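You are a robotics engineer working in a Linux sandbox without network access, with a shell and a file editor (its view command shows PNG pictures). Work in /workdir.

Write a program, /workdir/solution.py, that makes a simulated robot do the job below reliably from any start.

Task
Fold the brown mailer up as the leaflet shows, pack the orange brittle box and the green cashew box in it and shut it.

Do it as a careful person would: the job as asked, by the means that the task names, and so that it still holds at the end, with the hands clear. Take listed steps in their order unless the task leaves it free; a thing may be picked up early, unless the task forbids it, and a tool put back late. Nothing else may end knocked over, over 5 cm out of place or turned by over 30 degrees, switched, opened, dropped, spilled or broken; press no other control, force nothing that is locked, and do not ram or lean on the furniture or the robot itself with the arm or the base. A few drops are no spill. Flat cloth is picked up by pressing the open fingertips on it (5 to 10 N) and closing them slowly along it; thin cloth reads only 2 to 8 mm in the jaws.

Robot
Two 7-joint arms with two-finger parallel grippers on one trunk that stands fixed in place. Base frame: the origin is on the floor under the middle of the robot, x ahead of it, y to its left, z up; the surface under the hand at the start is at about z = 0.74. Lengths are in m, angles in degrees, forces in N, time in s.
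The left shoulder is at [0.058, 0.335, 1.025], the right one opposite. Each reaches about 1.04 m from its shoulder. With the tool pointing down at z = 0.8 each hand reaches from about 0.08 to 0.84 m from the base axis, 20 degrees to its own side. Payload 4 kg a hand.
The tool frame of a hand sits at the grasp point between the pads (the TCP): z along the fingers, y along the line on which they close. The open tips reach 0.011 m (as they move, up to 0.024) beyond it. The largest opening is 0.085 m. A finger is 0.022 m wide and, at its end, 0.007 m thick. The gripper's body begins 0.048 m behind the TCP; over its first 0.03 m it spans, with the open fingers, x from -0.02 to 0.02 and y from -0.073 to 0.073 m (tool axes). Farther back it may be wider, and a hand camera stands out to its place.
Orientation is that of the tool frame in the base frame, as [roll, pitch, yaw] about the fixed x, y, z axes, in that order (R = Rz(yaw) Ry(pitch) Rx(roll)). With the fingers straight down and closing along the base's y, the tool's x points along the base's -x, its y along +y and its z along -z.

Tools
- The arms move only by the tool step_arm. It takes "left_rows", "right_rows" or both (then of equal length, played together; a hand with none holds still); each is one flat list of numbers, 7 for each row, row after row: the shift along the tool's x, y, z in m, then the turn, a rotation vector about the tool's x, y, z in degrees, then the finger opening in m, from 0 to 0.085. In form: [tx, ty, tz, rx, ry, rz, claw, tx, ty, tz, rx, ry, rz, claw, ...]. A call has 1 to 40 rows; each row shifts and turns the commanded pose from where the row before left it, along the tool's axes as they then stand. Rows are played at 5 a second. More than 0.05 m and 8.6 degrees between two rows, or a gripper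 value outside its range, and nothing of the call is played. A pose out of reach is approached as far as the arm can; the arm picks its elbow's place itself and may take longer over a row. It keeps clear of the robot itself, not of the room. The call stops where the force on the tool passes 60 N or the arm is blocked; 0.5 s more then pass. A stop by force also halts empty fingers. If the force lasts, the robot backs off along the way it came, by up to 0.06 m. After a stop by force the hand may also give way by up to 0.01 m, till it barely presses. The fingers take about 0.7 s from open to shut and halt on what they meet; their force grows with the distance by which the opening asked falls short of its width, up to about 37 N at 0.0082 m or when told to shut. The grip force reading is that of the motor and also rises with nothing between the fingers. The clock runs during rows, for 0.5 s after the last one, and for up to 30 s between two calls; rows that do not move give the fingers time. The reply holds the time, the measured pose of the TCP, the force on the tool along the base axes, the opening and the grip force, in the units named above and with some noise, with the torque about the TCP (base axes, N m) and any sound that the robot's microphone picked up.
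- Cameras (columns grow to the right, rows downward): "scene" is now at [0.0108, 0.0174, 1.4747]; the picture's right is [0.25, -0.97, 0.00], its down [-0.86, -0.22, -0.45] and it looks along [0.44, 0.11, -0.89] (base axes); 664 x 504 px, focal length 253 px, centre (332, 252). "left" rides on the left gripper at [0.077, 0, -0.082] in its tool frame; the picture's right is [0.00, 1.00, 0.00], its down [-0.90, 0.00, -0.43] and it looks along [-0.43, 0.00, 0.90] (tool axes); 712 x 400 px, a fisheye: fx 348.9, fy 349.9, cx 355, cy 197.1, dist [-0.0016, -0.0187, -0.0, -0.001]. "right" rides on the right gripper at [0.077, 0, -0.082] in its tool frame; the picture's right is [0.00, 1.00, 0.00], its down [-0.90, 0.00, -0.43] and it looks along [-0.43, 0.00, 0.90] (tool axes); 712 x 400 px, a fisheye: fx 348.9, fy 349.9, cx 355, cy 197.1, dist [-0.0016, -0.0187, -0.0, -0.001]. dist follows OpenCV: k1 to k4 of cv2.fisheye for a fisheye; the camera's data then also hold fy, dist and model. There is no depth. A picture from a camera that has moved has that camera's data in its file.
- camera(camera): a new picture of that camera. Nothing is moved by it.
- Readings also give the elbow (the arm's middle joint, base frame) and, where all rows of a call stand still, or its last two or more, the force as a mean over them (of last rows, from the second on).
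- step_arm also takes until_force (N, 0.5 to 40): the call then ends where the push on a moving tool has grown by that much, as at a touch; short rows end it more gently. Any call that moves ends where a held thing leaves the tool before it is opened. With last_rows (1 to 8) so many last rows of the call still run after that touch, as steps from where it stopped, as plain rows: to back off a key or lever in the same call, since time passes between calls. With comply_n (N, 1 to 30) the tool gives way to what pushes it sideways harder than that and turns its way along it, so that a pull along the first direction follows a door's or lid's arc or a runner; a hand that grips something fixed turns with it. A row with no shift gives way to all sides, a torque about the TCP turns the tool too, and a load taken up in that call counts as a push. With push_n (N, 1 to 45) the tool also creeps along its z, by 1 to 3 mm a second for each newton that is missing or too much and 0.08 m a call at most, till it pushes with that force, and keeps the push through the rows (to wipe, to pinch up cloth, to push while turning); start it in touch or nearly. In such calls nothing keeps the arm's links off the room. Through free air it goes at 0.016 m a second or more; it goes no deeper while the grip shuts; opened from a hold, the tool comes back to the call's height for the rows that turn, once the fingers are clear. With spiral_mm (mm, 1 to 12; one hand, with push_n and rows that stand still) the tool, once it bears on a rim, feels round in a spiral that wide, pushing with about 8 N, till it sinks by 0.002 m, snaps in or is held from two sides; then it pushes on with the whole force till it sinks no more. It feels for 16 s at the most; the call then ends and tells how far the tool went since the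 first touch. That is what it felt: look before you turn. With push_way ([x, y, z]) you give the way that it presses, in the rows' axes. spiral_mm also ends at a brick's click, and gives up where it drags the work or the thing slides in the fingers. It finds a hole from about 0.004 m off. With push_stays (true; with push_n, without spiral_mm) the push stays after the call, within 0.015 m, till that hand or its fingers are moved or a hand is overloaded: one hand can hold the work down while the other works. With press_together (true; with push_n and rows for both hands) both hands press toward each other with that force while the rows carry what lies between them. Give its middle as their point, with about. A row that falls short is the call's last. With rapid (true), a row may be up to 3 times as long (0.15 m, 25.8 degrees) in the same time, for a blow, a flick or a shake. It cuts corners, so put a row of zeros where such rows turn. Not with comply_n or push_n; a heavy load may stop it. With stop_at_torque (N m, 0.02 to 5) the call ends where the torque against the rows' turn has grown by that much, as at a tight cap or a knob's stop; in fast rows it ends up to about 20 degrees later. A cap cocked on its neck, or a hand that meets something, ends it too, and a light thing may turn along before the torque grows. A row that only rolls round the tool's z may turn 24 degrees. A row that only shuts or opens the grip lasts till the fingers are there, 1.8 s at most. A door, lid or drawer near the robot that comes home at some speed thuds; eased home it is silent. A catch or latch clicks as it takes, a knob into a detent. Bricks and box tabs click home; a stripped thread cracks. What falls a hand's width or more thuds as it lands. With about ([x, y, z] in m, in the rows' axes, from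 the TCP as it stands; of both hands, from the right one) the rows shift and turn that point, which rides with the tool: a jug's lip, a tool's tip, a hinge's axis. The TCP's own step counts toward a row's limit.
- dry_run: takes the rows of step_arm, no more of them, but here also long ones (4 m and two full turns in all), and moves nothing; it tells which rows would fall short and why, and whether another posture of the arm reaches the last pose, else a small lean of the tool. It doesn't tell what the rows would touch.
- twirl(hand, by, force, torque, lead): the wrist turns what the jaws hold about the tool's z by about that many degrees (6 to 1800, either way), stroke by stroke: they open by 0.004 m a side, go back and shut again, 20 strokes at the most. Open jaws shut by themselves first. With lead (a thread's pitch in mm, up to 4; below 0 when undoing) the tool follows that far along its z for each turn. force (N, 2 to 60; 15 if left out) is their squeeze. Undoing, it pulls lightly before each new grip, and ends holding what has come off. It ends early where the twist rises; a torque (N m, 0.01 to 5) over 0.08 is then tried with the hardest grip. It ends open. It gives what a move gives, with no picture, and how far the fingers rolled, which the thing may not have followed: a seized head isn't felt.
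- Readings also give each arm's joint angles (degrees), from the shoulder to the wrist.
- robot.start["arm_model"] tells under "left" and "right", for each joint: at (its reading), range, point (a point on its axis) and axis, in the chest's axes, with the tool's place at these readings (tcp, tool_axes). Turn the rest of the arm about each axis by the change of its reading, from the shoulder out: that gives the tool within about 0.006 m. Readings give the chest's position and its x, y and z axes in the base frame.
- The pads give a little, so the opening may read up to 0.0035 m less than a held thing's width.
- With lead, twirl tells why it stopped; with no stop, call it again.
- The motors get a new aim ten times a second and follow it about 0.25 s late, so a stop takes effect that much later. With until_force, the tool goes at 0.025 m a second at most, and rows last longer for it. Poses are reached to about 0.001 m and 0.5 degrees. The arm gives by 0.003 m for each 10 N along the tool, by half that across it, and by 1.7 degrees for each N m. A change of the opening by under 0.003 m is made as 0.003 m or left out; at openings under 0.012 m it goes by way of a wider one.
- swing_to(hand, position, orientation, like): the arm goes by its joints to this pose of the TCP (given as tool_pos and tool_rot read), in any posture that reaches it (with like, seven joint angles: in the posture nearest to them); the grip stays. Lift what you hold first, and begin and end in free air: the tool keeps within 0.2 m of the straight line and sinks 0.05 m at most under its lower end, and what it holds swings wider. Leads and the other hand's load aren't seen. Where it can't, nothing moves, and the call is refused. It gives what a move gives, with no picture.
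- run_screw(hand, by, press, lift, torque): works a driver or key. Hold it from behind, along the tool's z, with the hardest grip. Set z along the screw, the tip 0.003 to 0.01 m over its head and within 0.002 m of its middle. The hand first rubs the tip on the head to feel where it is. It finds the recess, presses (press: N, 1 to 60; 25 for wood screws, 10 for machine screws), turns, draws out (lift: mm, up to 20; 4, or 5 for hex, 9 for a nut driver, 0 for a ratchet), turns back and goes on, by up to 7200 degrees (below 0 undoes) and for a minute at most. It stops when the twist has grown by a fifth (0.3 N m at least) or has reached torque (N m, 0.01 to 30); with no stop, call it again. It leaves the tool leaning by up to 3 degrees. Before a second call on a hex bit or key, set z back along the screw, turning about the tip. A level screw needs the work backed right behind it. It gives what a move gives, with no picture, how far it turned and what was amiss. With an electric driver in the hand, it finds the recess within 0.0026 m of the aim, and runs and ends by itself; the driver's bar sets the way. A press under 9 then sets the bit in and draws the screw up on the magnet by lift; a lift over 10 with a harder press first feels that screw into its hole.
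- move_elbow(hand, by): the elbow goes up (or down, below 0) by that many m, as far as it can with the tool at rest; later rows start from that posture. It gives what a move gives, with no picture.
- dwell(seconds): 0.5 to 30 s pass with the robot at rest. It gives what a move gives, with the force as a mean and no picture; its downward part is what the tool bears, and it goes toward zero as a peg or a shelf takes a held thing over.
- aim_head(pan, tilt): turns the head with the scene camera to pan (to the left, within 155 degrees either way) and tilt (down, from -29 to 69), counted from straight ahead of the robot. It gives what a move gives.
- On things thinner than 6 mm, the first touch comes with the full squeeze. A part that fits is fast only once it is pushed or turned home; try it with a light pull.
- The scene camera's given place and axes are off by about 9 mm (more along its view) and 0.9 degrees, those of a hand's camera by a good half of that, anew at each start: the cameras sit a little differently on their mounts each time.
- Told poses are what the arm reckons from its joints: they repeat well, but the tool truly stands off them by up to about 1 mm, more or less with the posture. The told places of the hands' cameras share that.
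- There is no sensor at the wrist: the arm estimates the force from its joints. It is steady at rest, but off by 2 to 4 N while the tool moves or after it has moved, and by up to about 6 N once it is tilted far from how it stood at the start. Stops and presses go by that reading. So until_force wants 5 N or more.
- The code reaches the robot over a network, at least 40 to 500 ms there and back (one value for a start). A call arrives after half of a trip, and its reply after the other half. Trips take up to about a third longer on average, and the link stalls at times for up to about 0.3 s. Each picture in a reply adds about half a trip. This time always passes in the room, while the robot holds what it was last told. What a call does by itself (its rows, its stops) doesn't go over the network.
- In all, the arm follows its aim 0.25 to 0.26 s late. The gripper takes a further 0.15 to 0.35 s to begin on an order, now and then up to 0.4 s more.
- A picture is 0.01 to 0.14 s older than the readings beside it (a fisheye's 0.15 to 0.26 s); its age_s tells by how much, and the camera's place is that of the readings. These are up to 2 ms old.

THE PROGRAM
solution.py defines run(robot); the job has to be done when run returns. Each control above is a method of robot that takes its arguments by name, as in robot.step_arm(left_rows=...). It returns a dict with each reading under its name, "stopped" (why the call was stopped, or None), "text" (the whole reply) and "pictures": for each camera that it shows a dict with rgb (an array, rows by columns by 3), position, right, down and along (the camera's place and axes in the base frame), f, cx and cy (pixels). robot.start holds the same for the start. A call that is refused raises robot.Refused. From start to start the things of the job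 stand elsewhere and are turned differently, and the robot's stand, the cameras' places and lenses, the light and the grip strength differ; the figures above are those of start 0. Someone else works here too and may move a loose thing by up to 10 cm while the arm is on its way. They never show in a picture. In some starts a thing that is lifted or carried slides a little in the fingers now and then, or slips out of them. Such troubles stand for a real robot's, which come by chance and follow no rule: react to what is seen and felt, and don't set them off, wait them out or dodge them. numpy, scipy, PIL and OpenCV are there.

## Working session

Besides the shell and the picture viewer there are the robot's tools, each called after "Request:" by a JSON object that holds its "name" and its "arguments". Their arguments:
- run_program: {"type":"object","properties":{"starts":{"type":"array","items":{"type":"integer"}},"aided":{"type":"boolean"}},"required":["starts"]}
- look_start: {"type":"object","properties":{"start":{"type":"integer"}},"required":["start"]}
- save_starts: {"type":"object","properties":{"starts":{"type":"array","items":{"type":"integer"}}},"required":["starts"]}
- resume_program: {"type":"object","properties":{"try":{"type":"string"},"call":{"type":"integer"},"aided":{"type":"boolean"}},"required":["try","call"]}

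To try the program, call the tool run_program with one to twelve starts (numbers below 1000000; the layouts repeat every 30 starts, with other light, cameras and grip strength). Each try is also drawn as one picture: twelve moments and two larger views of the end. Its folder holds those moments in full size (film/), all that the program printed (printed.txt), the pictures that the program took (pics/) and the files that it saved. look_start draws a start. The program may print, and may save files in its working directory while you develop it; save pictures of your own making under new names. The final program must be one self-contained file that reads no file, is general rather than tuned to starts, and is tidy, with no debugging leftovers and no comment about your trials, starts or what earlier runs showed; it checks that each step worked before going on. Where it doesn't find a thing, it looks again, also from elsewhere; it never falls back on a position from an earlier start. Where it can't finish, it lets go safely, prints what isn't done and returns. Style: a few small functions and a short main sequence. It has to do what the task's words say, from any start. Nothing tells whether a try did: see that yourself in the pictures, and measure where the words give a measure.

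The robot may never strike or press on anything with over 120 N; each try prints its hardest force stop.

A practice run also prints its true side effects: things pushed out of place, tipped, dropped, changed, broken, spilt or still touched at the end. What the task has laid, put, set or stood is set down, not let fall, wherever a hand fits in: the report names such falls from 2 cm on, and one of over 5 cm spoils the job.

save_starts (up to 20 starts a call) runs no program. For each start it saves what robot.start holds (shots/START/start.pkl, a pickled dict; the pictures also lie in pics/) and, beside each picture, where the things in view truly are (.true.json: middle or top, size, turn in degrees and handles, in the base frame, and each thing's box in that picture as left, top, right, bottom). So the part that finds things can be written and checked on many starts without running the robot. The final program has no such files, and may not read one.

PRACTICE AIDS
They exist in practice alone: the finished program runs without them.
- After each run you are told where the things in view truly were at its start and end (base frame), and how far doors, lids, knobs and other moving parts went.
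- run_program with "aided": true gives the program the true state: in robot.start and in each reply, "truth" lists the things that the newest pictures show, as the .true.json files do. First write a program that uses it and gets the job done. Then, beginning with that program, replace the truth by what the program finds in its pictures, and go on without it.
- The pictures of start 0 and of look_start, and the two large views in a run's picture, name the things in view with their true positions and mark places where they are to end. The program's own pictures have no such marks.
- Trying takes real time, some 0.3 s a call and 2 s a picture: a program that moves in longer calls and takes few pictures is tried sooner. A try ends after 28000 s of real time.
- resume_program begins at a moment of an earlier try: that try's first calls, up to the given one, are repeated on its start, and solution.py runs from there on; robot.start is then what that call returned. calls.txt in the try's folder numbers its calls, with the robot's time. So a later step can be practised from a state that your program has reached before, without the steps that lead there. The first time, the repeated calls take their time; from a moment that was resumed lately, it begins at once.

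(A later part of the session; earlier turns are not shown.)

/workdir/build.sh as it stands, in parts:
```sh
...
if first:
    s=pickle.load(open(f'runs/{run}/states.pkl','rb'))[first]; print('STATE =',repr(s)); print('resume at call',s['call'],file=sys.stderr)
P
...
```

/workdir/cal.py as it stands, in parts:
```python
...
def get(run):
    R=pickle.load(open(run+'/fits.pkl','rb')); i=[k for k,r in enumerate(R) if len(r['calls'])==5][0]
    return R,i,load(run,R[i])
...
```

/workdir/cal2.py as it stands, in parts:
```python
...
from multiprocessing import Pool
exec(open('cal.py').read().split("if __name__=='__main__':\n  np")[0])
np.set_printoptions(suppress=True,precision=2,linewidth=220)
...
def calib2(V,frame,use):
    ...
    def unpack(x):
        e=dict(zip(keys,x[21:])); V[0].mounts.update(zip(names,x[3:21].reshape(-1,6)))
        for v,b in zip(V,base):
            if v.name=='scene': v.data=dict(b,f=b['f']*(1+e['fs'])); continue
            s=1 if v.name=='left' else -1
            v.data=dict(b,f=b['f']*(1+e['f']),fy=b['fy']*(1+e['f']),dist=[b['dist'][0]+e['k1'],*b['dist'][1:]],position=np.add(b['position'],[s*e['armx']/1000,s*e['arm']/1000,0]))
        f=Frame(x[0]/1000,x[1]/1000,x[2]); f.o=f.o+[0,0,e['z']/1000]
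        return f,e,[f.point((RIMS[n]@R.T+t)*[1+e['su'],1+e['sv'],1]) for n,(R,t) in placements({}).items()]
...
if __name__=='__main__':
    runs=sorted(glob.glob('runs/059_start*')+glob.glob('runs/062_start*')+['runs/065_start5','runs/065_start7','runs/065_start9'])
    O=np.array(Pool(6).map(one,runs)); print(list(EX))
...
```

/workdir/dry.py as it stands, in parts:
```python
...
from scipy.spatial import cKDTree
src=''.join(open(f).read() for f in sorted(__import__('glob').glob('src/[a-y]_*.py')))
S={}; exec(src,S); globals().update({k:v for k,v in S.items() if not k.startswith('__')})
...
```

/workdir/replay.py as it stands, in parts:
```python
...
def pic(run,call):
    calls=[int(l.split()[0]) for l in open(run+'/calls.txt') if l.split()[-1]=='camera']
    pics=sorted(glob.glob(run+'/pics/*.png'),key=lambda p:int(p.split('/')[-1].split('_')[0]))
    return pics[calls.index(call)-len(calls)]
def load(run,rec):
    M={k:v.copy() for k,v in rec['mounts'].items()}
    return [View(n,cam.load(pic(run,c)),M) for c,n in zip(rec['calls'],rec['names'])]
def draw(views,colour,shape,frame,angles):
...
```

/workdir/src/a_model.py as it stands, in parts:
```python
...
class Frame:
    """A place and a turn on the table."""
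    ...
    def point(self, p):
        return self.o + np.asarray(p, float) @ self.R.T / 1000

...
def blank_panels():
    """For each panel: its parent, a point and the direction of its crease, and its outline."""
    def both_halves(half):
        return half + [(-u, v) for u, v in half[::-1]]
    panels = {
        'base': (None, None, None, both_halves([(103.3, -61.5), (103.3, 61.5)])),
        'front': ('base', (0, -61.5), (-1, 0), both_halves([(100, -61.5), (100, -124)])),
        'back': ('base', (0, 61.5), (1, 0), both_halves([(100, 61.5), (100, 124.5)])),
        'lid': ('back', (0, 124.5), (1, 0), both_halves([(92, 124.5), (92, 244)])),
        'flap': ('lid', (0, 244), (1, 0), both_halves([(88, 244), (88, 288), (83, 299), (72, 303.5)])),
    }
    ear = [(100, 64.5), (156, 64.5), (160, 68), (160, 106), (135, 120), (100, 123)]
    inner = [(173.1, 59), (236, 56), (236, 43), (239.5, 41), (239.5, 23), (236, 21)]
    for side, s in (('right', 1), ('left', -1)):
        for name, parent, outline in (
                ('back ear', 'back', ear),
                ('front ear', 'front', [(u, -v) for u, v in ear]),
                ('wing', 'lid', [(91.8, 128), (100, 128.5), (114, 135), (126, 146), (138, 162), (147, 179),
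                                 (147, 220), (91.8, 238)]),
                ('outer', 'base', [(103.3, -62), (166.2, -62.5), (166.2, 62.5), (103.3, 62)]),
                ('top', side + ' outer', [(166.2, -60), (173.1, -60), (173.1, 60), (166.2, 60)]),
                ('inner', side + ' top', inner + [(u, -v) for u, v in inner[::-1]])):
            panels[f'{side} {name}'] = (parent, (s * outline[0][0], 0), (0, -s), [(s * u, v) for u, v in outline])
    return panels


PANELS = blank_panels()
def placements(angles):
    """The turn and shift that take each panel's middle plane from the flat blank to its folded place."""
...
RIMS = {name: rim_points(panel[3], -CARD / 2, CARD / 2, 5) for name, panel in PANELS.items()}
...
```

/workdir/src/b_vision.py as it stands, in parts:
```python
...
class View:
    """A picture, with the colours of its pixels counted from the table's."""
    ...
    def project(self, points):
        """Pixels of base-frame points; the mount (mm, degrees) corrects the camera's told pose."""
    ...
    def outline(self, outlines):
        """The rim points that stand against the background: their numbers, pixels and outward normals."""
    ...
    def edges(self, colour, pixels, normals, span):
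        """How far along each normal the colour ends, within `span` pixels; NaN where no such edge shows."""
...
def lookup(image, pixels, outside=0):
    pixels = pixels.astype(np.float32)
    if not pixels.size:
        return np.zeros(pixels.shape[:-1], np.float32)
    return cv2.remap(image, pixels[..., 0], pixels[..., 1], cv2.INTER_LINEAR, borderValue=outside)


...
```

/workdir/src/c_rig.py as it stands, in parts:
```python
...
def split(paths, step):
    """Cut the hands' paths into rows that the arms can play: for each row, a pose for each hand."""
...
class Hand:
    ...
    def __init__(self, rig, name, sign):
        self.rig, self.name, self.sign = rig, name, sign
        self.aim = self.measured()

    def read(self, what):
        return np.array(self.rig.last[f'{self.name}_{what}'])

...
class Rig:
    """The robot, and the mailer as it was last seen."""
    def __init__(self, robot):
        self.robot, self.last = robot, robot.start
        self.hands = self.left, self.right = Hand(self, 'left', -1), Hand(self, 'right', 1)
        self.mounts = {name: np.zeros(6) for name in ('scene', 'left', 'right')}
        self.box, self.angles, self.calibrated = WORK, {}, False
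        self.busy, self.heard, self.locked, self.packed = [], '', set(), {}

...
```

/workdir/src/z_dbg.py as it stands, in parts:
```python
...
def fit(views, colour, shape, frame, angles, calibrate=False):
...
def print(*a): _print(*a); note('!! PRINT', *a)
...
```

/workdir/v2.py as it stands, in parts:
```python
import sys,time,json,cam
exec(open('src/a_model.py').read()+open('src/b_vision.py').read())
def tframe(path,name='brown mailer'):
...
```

```bash
cd /workdir && python3 - <<'P'
import json,glob,numpy as np,collections
S=collections.defaultdict(set); D=collections.defaultdict(list)
for s in range(30):
    T={}
    for f in glob.glob(f'shots/{s}/pics/*.true.json'):
        d=json.load(open(f)); d=d if isinstance(d,list) else d.get('things',d)
        for t in d: T[t['name']]=t
    for n,t in T.items():
        if 'size' in t: S[n].add(tuple(t['size']))
    m=T.get('brown mailer')
    if m:
        for n,t in T.items():
            if n.startswith('brown mailer ') and 'centre' in t: D[n].append(round(1000*np.linalg.norm(np.subtract(t['centre'],m['centre'])[:2]),1))
for n in S: print(n,S[n], (np.mean(D[n]).round(1),np.std(D[n]).round(2),len(D[n])) if n in D else '')
print(T[list(T)[3]])
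P
```

```text
brown mailer {(0.206, 0.123, 0.003)} 
orange brittle box {(0.095, 0.045, 0.018)} 
brown mailer inside {(0.162, 0.096)} 
green cashew box {(0.08, 0.05, 0.02)} 
leaflet {(0.42, 0.193, 0.265)} 
{'name': 'green cashew box', 'centre': [0.561, 0.258, 0.75], 'size': [0.08, 0.05, 0.02], 'yaw': 78.0, 'tilt': 0, 'foot_top_z': [0.74, 0.76], 'box': [224, 115, 312, 185]}
```

```bash
cd /workdir && cat > cal3.py <<'P'
import sys
from multiprocessing import Pool
exec(open('cal2.py').read().split("USES=")[0])
# bundle adjustment: per-segment outward offsets shared by all starts
SEG=[];names_=[]
for n,(par,pt,ax,out) in PANELS.items():
    c=np.array(out,float)
    for j,(a,b) in enumerate(zip(c,np.roll(c,-1,0))):
        key=tuple(sorted([(abs(a[0]),a[1] if 'front' not in n and 'inner' not in n and 'outer' not in n and 'top' not in n else abs(a[1]) if 'front' not in n else a[1]),(abs(b[0]),b[1] if 'front' not in n and 'inner' not in n and 'outer' not in n and 'top' not in n else abs(b[1]) if 'front' not in n else b[1])]))
        key=(n.replace('left ','').replace('right ',''),)+key
        if key not in names_: names_.append(key)
        d=(b-a)/np.linalg.norm(b-a); nr=np.array([d[1],-d[0]]); area=np.sum(c[:,0]*np.roll(c[:,1],-1)-np.roll(c[:,0],-1)*c[:,1]); nr*=np.sign(area)
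        SEG+=[(names_.index(key),*nr)]*(int(np.linalg.norm(b-a)/5)+1)
SEG=np.array(SEG); SEG=np.vstack([SEG,SEG]); K=SEG[:,0].astype(int); NR=np.c_[SEG[:,1:],np.zeros(len(SEG))]
P0=np.concatenate([RIMS[n]@R.T+t for n,(R,t) in placements({}).items()],1).reshape(-1,3)
def prep(run):
    R,i,V=get(run); a,b,f,e=calib2(V,Frame(*R[i]['frame']),('su','sv','bias'))
    O=[f.point((RIMS[n]@Q.T+t)*[1+e['su'],1+e['sv'],1]) for n,(Q,t) in placements({}).items()]; m=[]
    for v in V:
        k,p,nr=v.outline(O); o=v.edges('brown',p,nr,5); ok=~np.isnan(o); m.append((v,k[ok],(p+nr*o[:,None])[ok],nr[ok]))
    names=['scene','left','right']; x0=np.r_[f.o[:2]*1000,f.yaw,np.concatenate([V[0].mounts[n] for n in names]),np.zeros(4),np.zeros(len(names_)),0]
    base=[dict(v.data) for v in V]
    def g(x):
        V[0].mounts.update(zip(names,x[3:21].reshape(-1,6)))
        for v,b in zip(V,base):
            if v.name!='scene': j=21+2*(v.name=='right'); v.data=dict(b,position=np.add(b['position'],[x[j]/1000,x[j+1]/1000,0]))
        P=Frame(x[0]/1000,x[1]/1000,x[2]).point(P0+NR*x[25:-1][K][:,None])
        return np.concatenate([((v.project(P[k])-t)*nr).sum(1)+x[-1] for v,k,t,nr in m])
    g0=g(x0); J=np.array([(g(x0+1e-3*d)-g0)/1e-3 for d in np.eye(len(x0))]).T
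    return x0,g0,J,np.concatenate([K[k] for v,k,t,nr in m])
runs=sorted(glob.glob('runs/059_start*')+glob.glob('runs/062_start*')+['runs/065_start5','runs/065_start7','runs/065_start9'])
D=[prep(r) for r in runs]; n=len(names_)+1
sp=np.r_[100,100,30,6,6,20,.6,.6,.6,np.tile([4,4,4,.5,.5,.5],2),[.5]*4]
W=[np.ones(len(d[1])) for d in D]
for it in range(8):
    H=np.eye(n)/9; b=np.zeros(n); loc=[]
    for (x0,g0,J,_),w in zip(D,W):
        w=w*.1  # residuals are correlated
        A,B=J[:,:25],J[:,25:]; pr=np.r_[0,0,0,x0[3:25]]
        Haa=A.T@(A*w[:,None])+np.diag(1/sp**2); Hab=A.T@(B*w[:,None]); ba=A.T@(w*g0)+pr/sp**2
        Hi=np.linalg.inv(Haa); H+=B.T@(B*w[:,None])-Hab.T@Hi@Hab; b+=B.T@(w*g0)-Hab.T@Hi@ba; loc.append((Hi,Hab,ba))
    s=-np.linalg.solve(H,b); W=[];res=[];arms=[]
    for (x0,g0,J,_),(Hi,Hab,ba) in zip(D,loc):
        a=-Hi@(ba+Hab@s); r=g0+J@np.r_[a,s]; W.append(1/(1+(r/.8)**2)); res.append(r); arms.append(a[21:25])
res=np.concatenate(res); k=np.concatenate([d[3] for d in D]); print('mean abs',np.abs(res).mean(),'bias',s[-1]); print('arms',np.mean(arms,0),np.std(arms,0))
for j,key in enumerate(names_):
    if (k==j).sum()>10: print(key[0],[tuple(map(float,p)) for p in key[1:]],f'{s[j]:+.1f} n={(k==j).sum()} sd {res[k==j].std():.2f}')
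P
OMP_NUM_THREADS=1 python3 cal3.py
```

```text
mean abs 0.31233155103552196 bias -0.4107341426512242
arms [ 0.04  0.19 -0.03 -0.19] [0.15 0.3  0.15 0.3 ]
front [(100.0, -124.0), (100.0, -61.5)] -0.8 n=53 sd 0.27
front [(100.0, -124.0), (100.0, -124.0)] +0.6 n=1787 sd 0.54
back [(100.0, 61.5), (100.0, 124.5)] +0.1 n=30 sd 0.26
back [(100.0, 124.5), (100.0, 124.5)] +0.4 n=29 sd 0.38
lid [(92.0, 124.5), (92.0, 244.0)] +0.7 n=136 sd 0.61
lid [(92.0, 244.0), (92.0, 244.0)] +0.2 n=66 sd 0.53
flap [(88.0, 244.0), (88.0, 288.0)] -0.5 n=609 sd 0.31
flap [(83.0, 299.0), (88.0, 288.0)] -2.7 n=118 sd 0.27
flap [(72.0, 303.5), (83.0, 299.0)] -3.2 n=96 sd 0.21
flap [(72.0, 303.5), (72.0, 303.5)] -2.1 n=437 sd 0.15
back ear [(156.0, 64.5), (160.0, 68.0)] -1.9 n=24 sd 0.14
back ear [(160.0, 68.0), (160.0, 106.0)] -2.5 n=838 sd 0.32
back ear [(135.0, 120.0), (160.0, 106.0)] -0.7 n=634 sd 0.71
back ear [(100.0, 123.0), (135.0, 120.0)] -0.0 n=771 sd 0.36
front ear [(156.0, -64.5), (160.0, -68.0)] -1.9 n=39 sd 0.27
front ear [(160.0, -106.0), (160.0, -68.0)] -2.6 n=930 sd 0.33
front ear [(135.0, -120.0), (160.0, -106.0)] -0.9 n=718 sd 0.66
front ear [(100.0, -123.0), (135.0, -120.0)] -0.1 n=905 sd 0.28
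front ear [(100.0, -123.0), (100.0, -64.5)] +0.7 n=16 sd 0.20
wing [(100.0, 128.5), (114.0, 135.0)] +0.1 n=194 sd 0.21
wing [(114.0, 135.0), (126.0, 146.0)] -0.6 n=392 sd 0.29
wing [(126.0, 146.0), (138.0, 162.0)] -0.8 n=565 sd 0.77
wing [(138.0, 162.0), (147.0, 179.0)] -0.7 n=480 sd 0.70
wing [(147.0, 179.0), (147.0, 220.0)] -0.7 n=1080 sd 0.41
wing [(91.8, 238.0), (147.0, 220.0)] -0.5 n=1375 sd 0.56
outer [(103.3, 62.0), (166.2, 62.5)] +0.4 n=225 sd 0.59
outer [(166.2, 62.5), (166.2, 62.5)] -1.0 n=120 sd 0.32
top [(166.2, 60.0), (173.1, 60.0)] -0.5 n=267 sd 1.26
top [(173.1, 60.0), (173.1, 60.0)] -4.0 n=105 sd 0.41
inner [(173.1, 59.0), (236.0, 56.0)] -0.2 n=3157 sd 0.47
inner [(236.0, 43.0), (236.0, 56.0)] -1.2 n=828 sd 0.70
inner [(236.0, 43.0), (239.5, 41.0)] -1.2 n=258 sd 0.92
inner [(239.5, 23.0), (239.5, 41.0)] -2.2 n=1178 sd 0.36
inner [(236.0, 21.0), (239.5, 23.0)] -1.3 n=268 sd 0.83
inner [(236.0, 21.0), (236.0, 21.0)] -1.0 n=1341 sd 0.41
```

```bash
cd /workdir && cat >> cal3.py <<'P'
pts=[]
for run,(x0,g0,J,_),(Hi,Hab,ba) in zip(runs,D,loc):
    R,i,V=get(run); x=x0[:25]-Hi@(ba+Hab@s); V[0].mounts.update(zip(['scene','left','right'],x[3:21].reshape(-1,6))); F=Frame(x[0]/1000,x[1]/1000,x[2])
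    for v in V[1:]:
        j=21+2*(v.name=='right'); v.data=dict(v.data,position=np.add(v.data['position'],[x[j]/1000,x[j+1]/1000,0]))
        U,W_=np.meshgrid(np.arange(-250,250.1,.5),np.arange(-135,315,.5)); G=F.point(np.dstack([U,W_,U*0+2.7])); px=v.project(G)
        sc=np.linalg.norm(np.gradient(px,axis=1),axis=2)*2; sc=np.minimum(sc,np.linalg.norm(np.gradient(px,axis=0),axis=2)*2)
        w=(lookup(v.clear.astype(np.float32),px)>.99)*(sc>.9)*(np.abs(px[...,0]-355)+np.abs(px[...,1]-300)>90)
        pts.append((lookup(v.colours['brown'].astype(np.float32),px)*w,w))
A=sum(p[0] for p in pts); B=sum(p[1] for p in pts); A=(A+A[:,::-1])/np.maximum(B+B[:,::-1],1); np.save('blankmap.npy',A)
P
OMP_NUM_THREADS=1 python3 cal3.py >/dev/null; python3 - <<'P'
import numpy as np,cv2
A=np.load('blankmap.npy')[:,500:]
big=cv2.resize(A.astype(np.float32),None,fx=5,fy=5,interpolation=cv2.INTER_LINEAR)
c=max(cv2.findContours((big>.45).astype(np.uint8),cv2.RETR_EXTERNAL,cv2.CHAIN_APPROX_NONE)[0],key=len)
p=cv2.approxPolyDP(c,3.5,True)[:,0]; print([(round((a-2)/10,1),round((b-2)/10-135,1)) for a,b in p.tolist()])
cv2.imwrite('m.png',(A[::-1]*255).astype(np.uint8))
P
```

```text
[(13.9, -124.3), (12.4, -124.0), (11.1, -123.0), (9.4, -119.0), (6.8, -116.1), (4.6, -114.8), (-0.2, -114.2), (-0.2, -82.8), (0.3, -82.5), (0.3, -79.4), (0.8, -79.0), (1.8, -66.9), (2.3, -66.5), (2.3, -62.9), (2.8, -62.5), (2.8, -58.9), (3.3, -58.5), (3.3, -54.9), (3.8, -54.5), (3.8, -50.9), (4.3, -50.5), (4.3, -47.4), (4.8, -47.0), (4.8, -43.4), (5.3, -43.0), (5.3, -39.4), (5.8, -39.0), (5.8, -35.9), (6.3, -35.5), (6.3, -31.9), (6.8, -31.5), (8.3, -17.9), (8.8, -17.5), (8.8, -14.9), (9.3, -14.5), (9.3, -11.4), (9.8, -11.0), (9.8, -8.4), (10.3, -8.0), (11.8, 3.6), (12.3, 4.0), (12.3, 6.1), (13.3, 9.0), (13.0, 11.3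), (-0.2, 12.3), (-0.2, 272.2), (2.4, 273.2), (4.0, 273.2), (5.9, 274.2), (7.5, 274.2), (9.4, 275.2), (11.0, 275.2), (12.9, 276.2), (14.5, 276.2), (16.4, 277.2), (18.0, 277.2), (19.9, 278.2), (21.5, 278.2), (34.9, 282.7), (36.5, 282.7), (53.1, 288.2), (52.7, 287.5), (53.5, 287.2), (56.9, 288.7), (58.6, 288.7), (58.7, 286.9), (58.2, 286.5), (57.7, 282.5), (58.5, 282.2), (60.7, 283.1), (60.5, 279.2), (64.6, 280.2), (64.2, 279.5), (64.4, 276.7), (66.0, 276.2), (66.4, 276.7), (70.5, 277.2), (74.9, 278.7), (76.7, 278.6), (75.7, 270.9), (74.7, 268.0), (74.7, 266.0), (75.2, 265.6), (75.2, 263.4), (74.7, 262.5), (76.7, 262.1), (75.7, 257.5), (76.5, 256.7), (84.1, 256.7), (84.5, 256.2), (88.1, 256.0), (88.2, 246.5), (88.9, 245.6), (91.4, 245.0), (92.7, 244.1), (93.4, 242.7), (93.7, 238.7), (94.5, 237.5), (145.0, 219.0), (146.0, 217.5), (145.9, 178.6), (144.8, 175.9), (137.8, 164.0), (127.6, 149.6), (120.3, 141.7), (110.0, 133.4), (98.5, 128.1), (97.9, 127.0), (103.1, 123.4), (132.4, 121.0), (154.3, 109.2), (156.5, 107.5), (157.3, 105.0), (157.4, 71.6), (157.0, 69.2), (155.5, 66.5), (156.2, 65.0), (158.5, 64.4), (165.4, 64.3), (166.7, 63.4), (168.5, 60.7), (170.4, 60.1), (231.8, 56.5), (233.7, 55.2), (234.4, 52.8), (234.7, 46.4), (236.9, 41.3), (237.0, 23.2), (234.7, 17.5), (234.6, -18.7), (237.0, -23.2), (236.9, -42.0), (234.7, -45.4), (234.2, -54.3), (232.8, -56.1), (169.7, -59.2), (168.2, -60.1), (167.4, -62.5), (166.2, -63.3), (156.4, -63.5), (154.3, -64.0), (153.9, -65.0), (157.1, -68.7), (157.8, -70.9), (157.4, -106.0), (154.9, -108.1), (133.3, -119.8), (104.1, -122.1), (100.2, -124.0), (96.8, -124.3)]
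```

View /workdir/m.png

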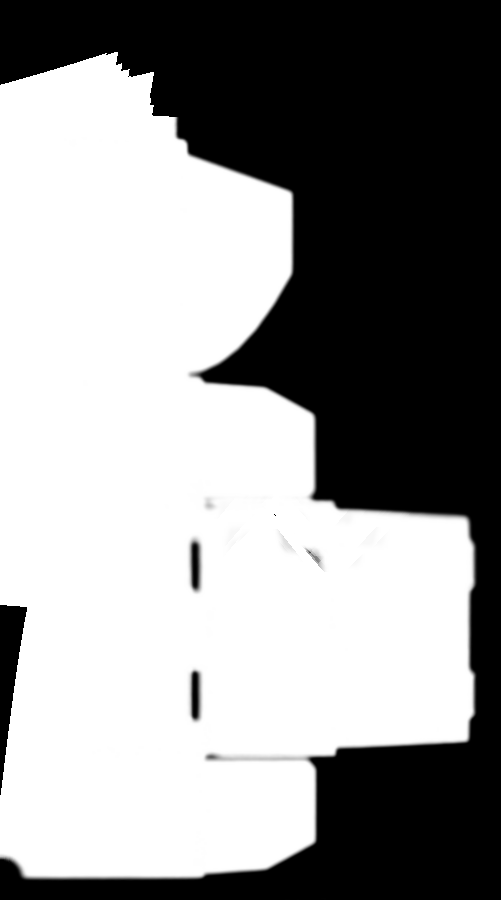

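```bash
cd /workdir && cat > ev.py <<'P'
"""ev.py [srcdir]: replay calibration and all looks of the recorded full runs."""
import sys,glob,pickle,cam,itertools
from multiprocessing import Pool
src=sys.argv[1] if sys.argv[1:] else 'src'
S={}; exec(''.join(open(f).read() for f in sorted(glob.glob(src+'/[a-y]_*.py'))),S); globals().update({k:v for k,v in S.items() if not k.startswith('__')})
def pic(run,call):
    calls=[int(l.split()[0]) for l in open(run+'/calls.txt') if l.split()[-1]=='camera']
    pics=sorted(glob.glob(run+'/pics/*.png'),key=lambda p:int(p.split('/')[-1].split('_')[0]))
    return pics[calls.index(call)-len(calls)]
def one(run):
    R=[r for r in pickle.load(open(run+'/fits.pkl','rb')) if r['colour']=='brown']; st=pickle.load(open(run+'/states.pkl','rb'))
    i=[k for k,r in enumerate(R) if len(r['calls'])==5][0]; M={k:np.zeros(6) for k in R[i]['mounts']}
    V=lambda rec:[View(n,cam.load(pic(run,c)),M) for c,n in zip(rec['calls'],rec['names'])]
    sh=fit(V(R[i]),'brown',mailer_shape,Frame(*R[i]['frame']),{},True)[0]; out=[('calib',[sh],np.zeros(3),{},{},0)]
    for calls,recs in itertools.groupby(R[i+1:],key=lambda r:r['calls']):
        recs=list(recs)[:3]; v=V(recs[0]); fits=[fit(v,'brown',mailer_shape,Frame(*r['frame']),r['angles']) for r in recs]
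        b=max(range(len(fits)),key=lambda j:fits[j][0]+.02*(j==0)); _,f,a=fits[b]; t=recs[0]['true']
        name=[n for n,s in st.items() if s['call']<calls[0]][-1]
        out.append((name,[x[0] for x in fits],np.r_[(f.o[:2]-t[:2])@f.R[:2,:2]*1000,(f.yaw-t[2]+90)%180-90],a,recs[0]['now'],b))
    return out
if __name__=='__main__':
    runs=sorted(sum((glob.glob(f'runs/{p}*') for p in (sys.argv[2:] or ['059','062','065'])),[]))
    O=dict(zip(runs,Pool(2).map(one,runs))); pickle.dump(O,open('ev.pkl','wb'))
    np.set_printoptions(suppress=True,precision=1,linewidth=220)
    for name in dict.fromkeys(r[0].rstrip('+') for o in O.values() for r in o):
        rs=[(run,r) for run,o in O.items() for r in o if r[0].rstrip('+')==name]; E=np.array([r[2] for _,r in rs])
        mg=sorted((round(r[1][0]-max(r[1][1:]),2),run[5:].replace('_start','s')) for run,r in rs if len(r[1])>1)
        print(f'{name:18s} share {min(max(r[1]) for _,r in rs):.2f}..{np.mean([max(r[1]) for _,r in rs]):.2f} err mean',E.mean(0),'max',np.abs(E).max(0),'margin',' '.join(f'{m}({n})' for m,n in mg[:3]),mg and mg[len(mg)//2][0])
P
cp -r src keep/src_065; python3 - <<'P'
p='src/a_model.py'; s=open(p).read()
def rep(a,b):
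    global s
    assert s.count(a)==1,(a,s.count(a)); s=s.replace(a,b)
rep("[(100, -61.5), (100, -124)]","[(100, -61.5), (100, -124.4)]")
rep("[(92, 124.5), (92, 244)]","[(92.5, 124.5), (92.5, 244)]")
rep("[(88, 244), (88, 288), (83, 299), (72, 303.5)]","[(87.5, 244), (87.5, 287), (81, 296.5), (71, 301)]")
rep("ear = [(100, 64.5), (156, 64.5), (160, 68), (160, 106), (135, 120), (100, 123)]","ear = [(100, 64.5), (155, 64.5), (157.4, 69), (157.4, 107), (133, 120.4), (100, 123)]")
rep("inner = [(173.1, 59), (236, 56), (236, 43), (239.5, 41), (239.5, 23), (236, 21)]","inner = [(173.1, 59.3), (234.6, 56), (234.6, 45), (237, 41.5), (237, 23), (234.6, 18.5)]")
rep("""[(91.8, 128), (100, 128.5), (114, 135), (126, 146), (138, 162), (147, 179),
                                 (147, 220), (91.8, 238)]""","""[(91.8, 127.5), (99, 128.2), (110, 133.4), (120, 141.5), (128, 150), (138, 164),
                                 (146, 178), (146, 218.7), (91.8, 238.3)]""")
rep("[(103.3, -62), (166.2, -62.5), (166.2, 62.5), (103.3, 62)]","[(103.3, -62.5), (166.2, -63), (166.2, 63), (103.3, 62.5)]")
open(p,'w').write(s)
P
export OMP_NUM_THREADS=1; time python3 ev.py keep/src_065; python3 ev.py src
```

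```text
calib              share 0.86..0.90 err mean [0. 0. 0.] max [0. 0. 0.] margin  []
blank measured     share 0.76..0.87 err mean [ 1.  -0.3  0.1] max [2.8 1.4 0.4] margin  []
back wall lifted   share 0.82..0.88 err mean [ 0.7 -0.3  0.2] max [3.4 1.2 0.4] margin -0.01(059s8) -0.01(062s26) -0.01(062s29) 0.0
back wall          share 0.79..0.86 err mean [ 0.7 -0.2  0.1] max [2.8 1.1 0.4] margin -0.01(059s1) 0.0(059s10) -0.0(059s21) -0.0
front wall lifted  share 0.80..0.85 err mean [ 1.3 -0.1  0.1] max [3.2 0.8 0.4] margin -0.0(059s1) 0.0(059s10) 0.0(059s21) 0.0
front wall         share 0.79..0.89 err mean [ 0.9 -0.3  0.1] max [2.7 1.5 0.4] margin -0.32(062s3) -0.31(062s3) -0.31(062s3) 0.17
right ears         share 0.82..0.90 err mean [ 0.3 -0.3  0.2] max [2.1 1.5 0.3] margin -0.0(062s11) 0.02(059s6) 0.02(062s26) 0.03
left ears          share 0.80..0.89 err mean [0.8 0.1 0.1] max [2.3 1.3 0.4] margin -0.15(062s26) -0.04(062s26) -0.04(062s26) 0.03
right side lifted  share 0.87..0.93 err mean [-0.1 -0.1  0. ] max [1.8 1.1 0.6] margin 0.0(059s1) -0.0(059s10) 0.0(059s21) 0.0
right side wall    share 0.85..0.93 err mean [-0. -0. -0.] max [3.9 1.1 0.6] margin -0.03(059s22) -0.01(059s8) -0.01(065s26) 0.0
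left side lifted   share 0.84..0.90 err mean [ 0.7 -0.   0.1] max [4.  1.2 0.5] margin -0.02(062s23) -0.01(059s8) -0.0(059s1) -0.0
left side wall     share 0.86..0.91 err mean [0.4 0.  0. ] max [3.4 1.1 0.6] margin -0.02(059s8) -0.01(059s10) -0.01(065s23) -0.0
orange box         share 0.84..0.91 err mean [ 0.4 -0.  -0. ] max [3.6 1.1 0.7] margin  []
green box          share 0.71..0.89 err mean [0.1 0.  0. ] max [3.6 1.2 0.7] margin -0.69(059s22) -0.69
tuck flap          share 0.82..0.89 err mean [ 0.6 -0.1 -0. ] max [3.6 1.  0.5] margin -0.03(059s6) -0.01(059s6) -0.01(065s3) 0.01
right wing         share 0.81..0.87 err mean [-0.6 -0.   0. ] max [3.9 1.  0.5] margin -0.0(062s23) 0.03(059s21) 0.03(059s22) 0.04
left wing          share 0.79..0.87 err mean [-0.7 -0.1 -0. ] max [3.8 1.3 0.6] margin -0.03(065s23) -0.03(065s23) -0.03(065s23) 0.02
lid tucked in      share 0.88..0.95 err mean [ 0.2 -0.1 -0. ] max [3.9 0.7 0.5] margin -0.11(062s12) 0.01(062s12) 0.08(059s8) 0.11
lid pressed home   share 0.91..0.95 err mean [ 0.3 -0.1 -0. ] max [3.9 0.7 0.5] margin -0.01(059s22) -0.01(062s29) -0.01(065s9) 0.0
calib              share 0.91..0.96 err mean [0. 0. 0.] max [0. 0. 0.] margin  []
blank measured     share 0.78..0.94 err mean [ 0.4 -0.2  0. ] max [1.4 1.3 0.4] margin  []
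back wall lifted   share 0.87..0.94 err mean [ 0.3 -0.2  0.1] max [1.9 1.2 0.3] margin -0.0(059s1) 0.0(059s10) 0.0(059s21) 0.0
back wall          share 0.87..0.94 err mean [ 0.3 -0.2  0. ] max [1.3 1.1 0.3] margin -0.0(059s1) 0.0(059s10) 0.0(059s21) 0.0
front wall lifted  share 0.85..0.90 err mean [ 0.5 -0.1  0.1] max [1.8 0.9 0.3] margin 0.0(059s1) 0.0(059s10) -0.0(059s21) 0.0
front wall         share 0.85..0.93 err mean [ 0.4 -0.4  0.1] max [1.5 1.6 0.4] margin -0.34(062s3) -0.33(062s3) -0.33(062s3) 0.16
right ears         share 0.85..0.94 err mean [ 0.3 -0.7  0.1] max [1.6 1.7 0.3] margin 0.02(059s6) 0.03(059s1) 0.03(059s10) 0.03
left ears          share 0.91..0.95 err mean [ 0.5 -0.1  0.1] max [1.7 1.2 0.4] margin -0.05(062s26) -0.05(062s26) -0.05(062s26) 0.03
right side lifted  share 0.93..0.97 err mean [ 0.1 -0.3  0. ] max [1.6 1.2 0.5] margin 0.0(059s1) 0.0(059s10) 0.0(059s21) -0.0
right side wall    share 0.92..0.97 err mean [-0.  -0.2 -0.1] max [1.3 1.1 0.6] margin -0.03(065s23) -0.02(062s23) -0.0(059s1) -0.0
left side lifted   share 0.85..0.95 err mean [ 0.2 -0.1  0.1] max [1.4 1.2 0.3] margin -0.0(059s1) -0.0(059s10) 0.0(059s21) 0.0
left side wall     share 0.88..0.96 err mean [ 0.  0. -0.] max [1.2 1.1 0.6] margin -0.01(062s23) -0.0(059s1) -0.0(059s10) -0.0
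orange box         share 0.88..0.96 err mean [ 0.  -0.  -0.1] max [1.1 1.1 0.6] margin  []
green box          share 0.54..0.94 err mean [-0.1 -0.1  0. ] max [1.2 1.1 0.7] margin -0.51(059s22) -0.51
tuck flap          share 0.87..0.95 err mean [ 0.2 -0.1 -0. ] max [1.2 1.  0.4] margin -0.0(059s6) 0.0(059s6) -0.0(065s5) 0.02
right wing         share 0.85..0.94 err mean [-0.2 -0.   0. ] max [1.  0.9 0.5] margin 0.04(059s8) 0.04(062s23) 0.05(059s21) 0.06
left wing          share 0.85..0.92 err mean [-0.1 -0.2 -0. ] max [1.6 1.2 0.5] margin -0.02(065s23) -0.0(065s23) 0.0(065s23) 0.04
lid tucked in      share 0.92..0.99 err mean [ 0.  -0.1 -0. ] max [1.7 0.7 0.5] margin -0.14(062s12) 0.0(062s12) 0.09(062s23) 0.11
lid pressed home   share 0.92..0.99 err mean [ 0.1 -0.1 -0. ] max [1.8 0.7 0.5] margin 0.0(059s1) -0.0(059s10) 0.0(059s21) -0.0
real	3m32.687s
user	5m50.310s
sys	0m1.486s
```

```bash
cd /workdir && python3 - <<'P'
import pickle,numpy as np
O=pickle.load(open('ev.pkl','rb'))
for step,keys in (('left wing',['left wing']),('right wing',['right wing']),('tuck flap',['flap']),('lid tucked in',['lid','flap']),('lid pressed home',['lid','flap'])):
    print(step)
    for run,o in O.items():
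        for r in o:
            if r[0].rstrip('+')==step: print('  ',run[5:],r[0][len(step):],np.round(r[1],3),r[5],' '.join(f"{k}={r[3].get(k,0):.0f}/{r[4].get(k,0):.0f}" for k in keys),end=';')
    print()
P
```

```text
left wing
   059_start1  [0.959 0.922 0.901] 0 left wing=92/90;   059_start10  [0.938 0.899 0.902] 0 left wing=91/92;   059_start21  [0.967 0.913 0.91 ] 0 left wing=91/92;   059_start22  [0.95  0.91  0.893] 0 left wing=91/91;   059_start6  [0.961 0.931 0.904] 0 left wing=92/91;   059_start8  [0.911 0.871 0.847] 0 left wing=91/91;   062_start11  [0.95  0.913 0.905] 0 left wing=90/91;   062_start12  [0.97  0.917 0.906] 0 left wing=91/91;   062_start23  [0.86  0.816 0.825] 0 left wing=92/92;   062_start29  [0.936 0.888 0.882] 0 left wing=91/91;   065_start23  [0.84  0.862 0.835] 1 left wing=52/91;   065_start23 + [0.853 0.85  0.856] 0 left wing=93/91;   065_start23 ++ [0.886 0.851 0.867] 0 left wing=94/91;   065_start23 +++ [0.851 0.843 0.847] 0 left wing=93/91;   065_start23 ++++ [0.871 0.862 0.842] 0 left wing=93/91;   065_start26  [0.939 0.906 0.884] 0 left wing=92/92;   065_start3  [0.962 0.922 0.912] 0 left wing=92/92;   065_start5  [0.954 0.896 0.893] 0 left wing=94/92;   065_start7  [0.944 0.89  0.882] 0 left wing=92/91;   065_start9  [0.963 0.899 0.899] 0 left wing=91/92;
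right wing
   059_start1  [0.952 0.893 0.871] 0 right wing=92/92;   059_start10  [0.957 0.896 0.886] 0 right wing=93/92;   059_start21  [0.955 0.902 0.902] 0 right wing=91/92;   059_start22  [0.951 0.901 0.887] 0 right wing=92/91;   059_start6  [0.949 0.896 0.883] 0 right wing=92/91;   059_start8  [0.943 0.901 0.883] 0 right wing=93/92;   062_start11  [0.968 0.911 0.895] 0 right wing=90/92;   062_start12  [0.96  0.891 0.888] 0 right wing=93/92;   062_start23  [0.846 0.808 0.799] 0 right wing=92/90;   062_start29  [0.959 0.914 0.893] 0 right wing=90/92;   065_start23  [0.87  0.803 0.802] 0 right wing=91/90;   065_start26  [0.961 0.899 0.884] 0 right wing=93/91;   065_start3  [0.957 0.899 0.875] 0 right wing=92/92;   065_start5  [0.939 0.868 0.864] 0 right wing=94/91;   065_start7  [0.924 0.869 0.868] 0 right wing=92/91;   065_start9  [0.963 0.91  0.896] 0 right wing=91/91;
tuck flap
   059_start1  [0.959 0.939 0.885] 0 flap=78/78;   059_start10  [0.976 0.958 0.904] 0 flap=76/76;   059_start21  [0.984 0.957 0.899] 0 flap=78/78;   059_start22  [0.967 0.959 0.901] 0 flap=78/78;   059_start6  [0.954 0.957 0.898] 0 flap=75/77;   059_start6 + [0.969 0.968 0.952] 0 flap=77/78;   059_start8  [0.951 0.936 0.875] 0 flap=77/78;   062_start11  [0.966 0.951 0.894] 0 flap=78/78;   062_start12  [0.967 0.94  0.887] 0 flap=76/76;   062_start23  [0.883 0.874 0.817] 0 flap=77/78;   062_start29  [0.972 0.955 0.895] 0 flap=78/78;   065_start23  [0.874 0.865 0.814] 0 flap=77/77;   065_start26  [0.958 0.943 0.891] 0 flap=77/78;   065_start3  [0.963 0.953 0.895] 0 flap=76/77;   065_start5  [0.945 0.947 0.89 ] 0 flap=75/77;   065_start7  [0.955 0.932 0.883] 0 flap=75/76;   065_start9  [0.965 0.958 0.902] 0 flap=77/77;
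lid tucked in
   059_start1  [0.985 0.884 0.638] 0 lid=84/90 flap=90/90;   059_start10  [0.999 0.872 0.636] 0 lid=85/90 flap=90/89;   059_start21  [0.997 0.885 0.622] 0 lid=85/90 flap=90/89;   059_start22  [0.989 0.886 0.614] 0 lid=85/91 flap=90/89;   059_start6  [0.999 0.892 0.656] 0 lid=85/87 flap=89/92;   059_start8  [0.976 0.861 0.627] 0 lid=84/91 flap=90/89;   062_start11  [0.99  0.865 0.638] 0 lid=85/87 flap=89/93;   062_start12  [0.844 0.985 0.542] 1 lid=45/46 flap=66/63;   062_start12 + [0.998 0.994 0.828] 0 lid=87/88 flap=90/92;   062_start23  [0.922 0.827 0.617] 0 lid=84/90 flap=90/90;   062_start29  [0.996 0.886 0.659] 0 lid=85/90 flap=90/89;   065_start26  [0.991 0.88  0.652] 0 lid=84/91 flap=90/89;   065_start3  [0.996 0.861 0.647] 0 lid=85/90 flap=90/89;   065_start5  [0.987 0.873 0.666] 0 lid=84/88 flap=90/91;   065_start7  [0.988 0.887 0.646] 0 lid=84/88 flap=89/91;   065_start9  [0.995 0.852 0.629] 0 lid=85/90 flap=90/89;
lid pressed home
   059_start1  [0.985 0.985 0.984] 0 lid=90/91 flap=90/89;   059_start10  [0.997 0.997 0.998] 0 lid=90/91 flap=90/89;   059_start21  [0.998 0.998 0.997] 0 lid=90/91 flap=90/88;   059_start22  [0.99  0.99  0.992] 0 lid=90/91 flap=90/89;   059_start6  [0.998 0.998 0.998] 0 lid=91/91 flap=85/89;   059_start8  [0.978 0.976 0.979] 0 lid=91/91 flap=86/89;   062_start11  [0.997 0.997 0.998] 0 lid=90/91 flap=90/89;   062_start12  [0.998 0.998 0.998] 0 lid=91/90 flap=85/89;   062_start23  [0.922 0.921 0.916] 0 lid=90/91 flap=87/89;   062_start29  [0.996 0.996 0.996] 0 lid=90/91 flap=90/89;   065_start26  [0.994 0.993 0.993] 0 lid=90/91 flap=90/89;   065_start3  [0.998 0.998 0.998] 0 lid=91/91 flap=86/89;   065_start5  [0.987 0.987 0.983] 0 lid=91/91 flap=85/89;   065_start7  [0.99  0.99  0.989] 0 lid=90/91 flap=90/89;   065_start9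  [0.993 0.993 0.993] 0 lid=90/91 flap=90/89;
```

```bash
cd /workdir && cat > ev1.py <<'P'
"""ev1.py RUN CALL [guess]: recalibrate and draw the look that begins at CALL."""
import sys
args=sys.argv[1:]
exec(open('replay.py').read().split("if __name__")[0])
run=glob.glob(f'runs/{args[0]}*')[0]; R=[r for r in pickle.load(open(run+'/fits.pkl','rb')) if r['colour']=='brown']
c=[r for r in R if len(r['calls'])==5][0]; V=load(run,c); [V[0].mounts.update({k:np.zeros(len(Rig.__init__.__code__.co_consts) and 6)}) for k in c['mounts']]
print(fit(V,'brown',mailer_shape,Frame(*c['frame']),{},True)[0]); M=V[0].mounts; print(M)
ims=[]
for rec in [r for r in R if r['calls'][0]==int(args[1])]:
    V=load(run,dict(rec,mounts=M)); sh,f,a=fit(V,'brown',mailer_shape,Frame(*rec['frame']),rec['angles']); print(sh,{k:round(v) for k,v in a.items()})
    im=draw(V,'brown',mailer_shape,f,a); p=V[0].project(f.point([0,30,80])).astype(int)
    crop=im[max(p[1]-66,0):p[1]+67,p[0]-66:p[0]+67]; ims.append(np.hstack([cv2.resize(crop,(400,400),interpolation=cv2.INTER_NEAREST),im[:,712:]]))
cv2.imwrite('m.png',np.vstack(ims[:2]))
P
python3 ev1.py 065_start23 308
```

```text
0.9121715076071922
{'scene': array([  3.02347727, -11.66114136,  26.05728015,   0.384118  ,
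        -1.00428512,   0.34020122]), 'left': array([ 0.79622137,  3.65814666, -8.64716084, -0.36453211,  0.06105363,
        0.56019329]), 'right': array([-1.67068484,  7.42888228, -7.38953674,  0.29218197,  0.17551396,
       -0.26868227])}
0.8592283628779979 {'back': 90, 'right back ear': 84, 'front': 89, 'right front ear': 84, 'left back ear': 87, 'left front ear': 87, 'right outer': 88, 'right inner': 89, 'right top': 91, 'left outer': 88, 'left inner': 89, 'left top': 91, 'flap': 74, 'right wing': 93, 'left wing': 93}
0.8594771241830066 {'back': 90, 'right back ear': 86, 'front': 89, 'right front ear': 85, 'left back ear': 88, 'left front ear': 89, 'right outer': 87, 'right inner': 89, 'right top': 91, 'left outer': 89, 'left inner': 89, 'left top': 91, 'flap': 76, 'right wing': 91, 'left wing': 52}
0.8356456776947705 {'back': 90, 'right back ear': 85, 'front': 89, 'right front ear': 85, 'left back ear': 88, 'left front ear': 88, 'right outer': 87, 'right inner': 89, 'right top': 91, 'left outer': 89, 'left inner': 89, 'left top': 91, 'flap': 76, 'right wing': 91, 'left wing': -1}
```

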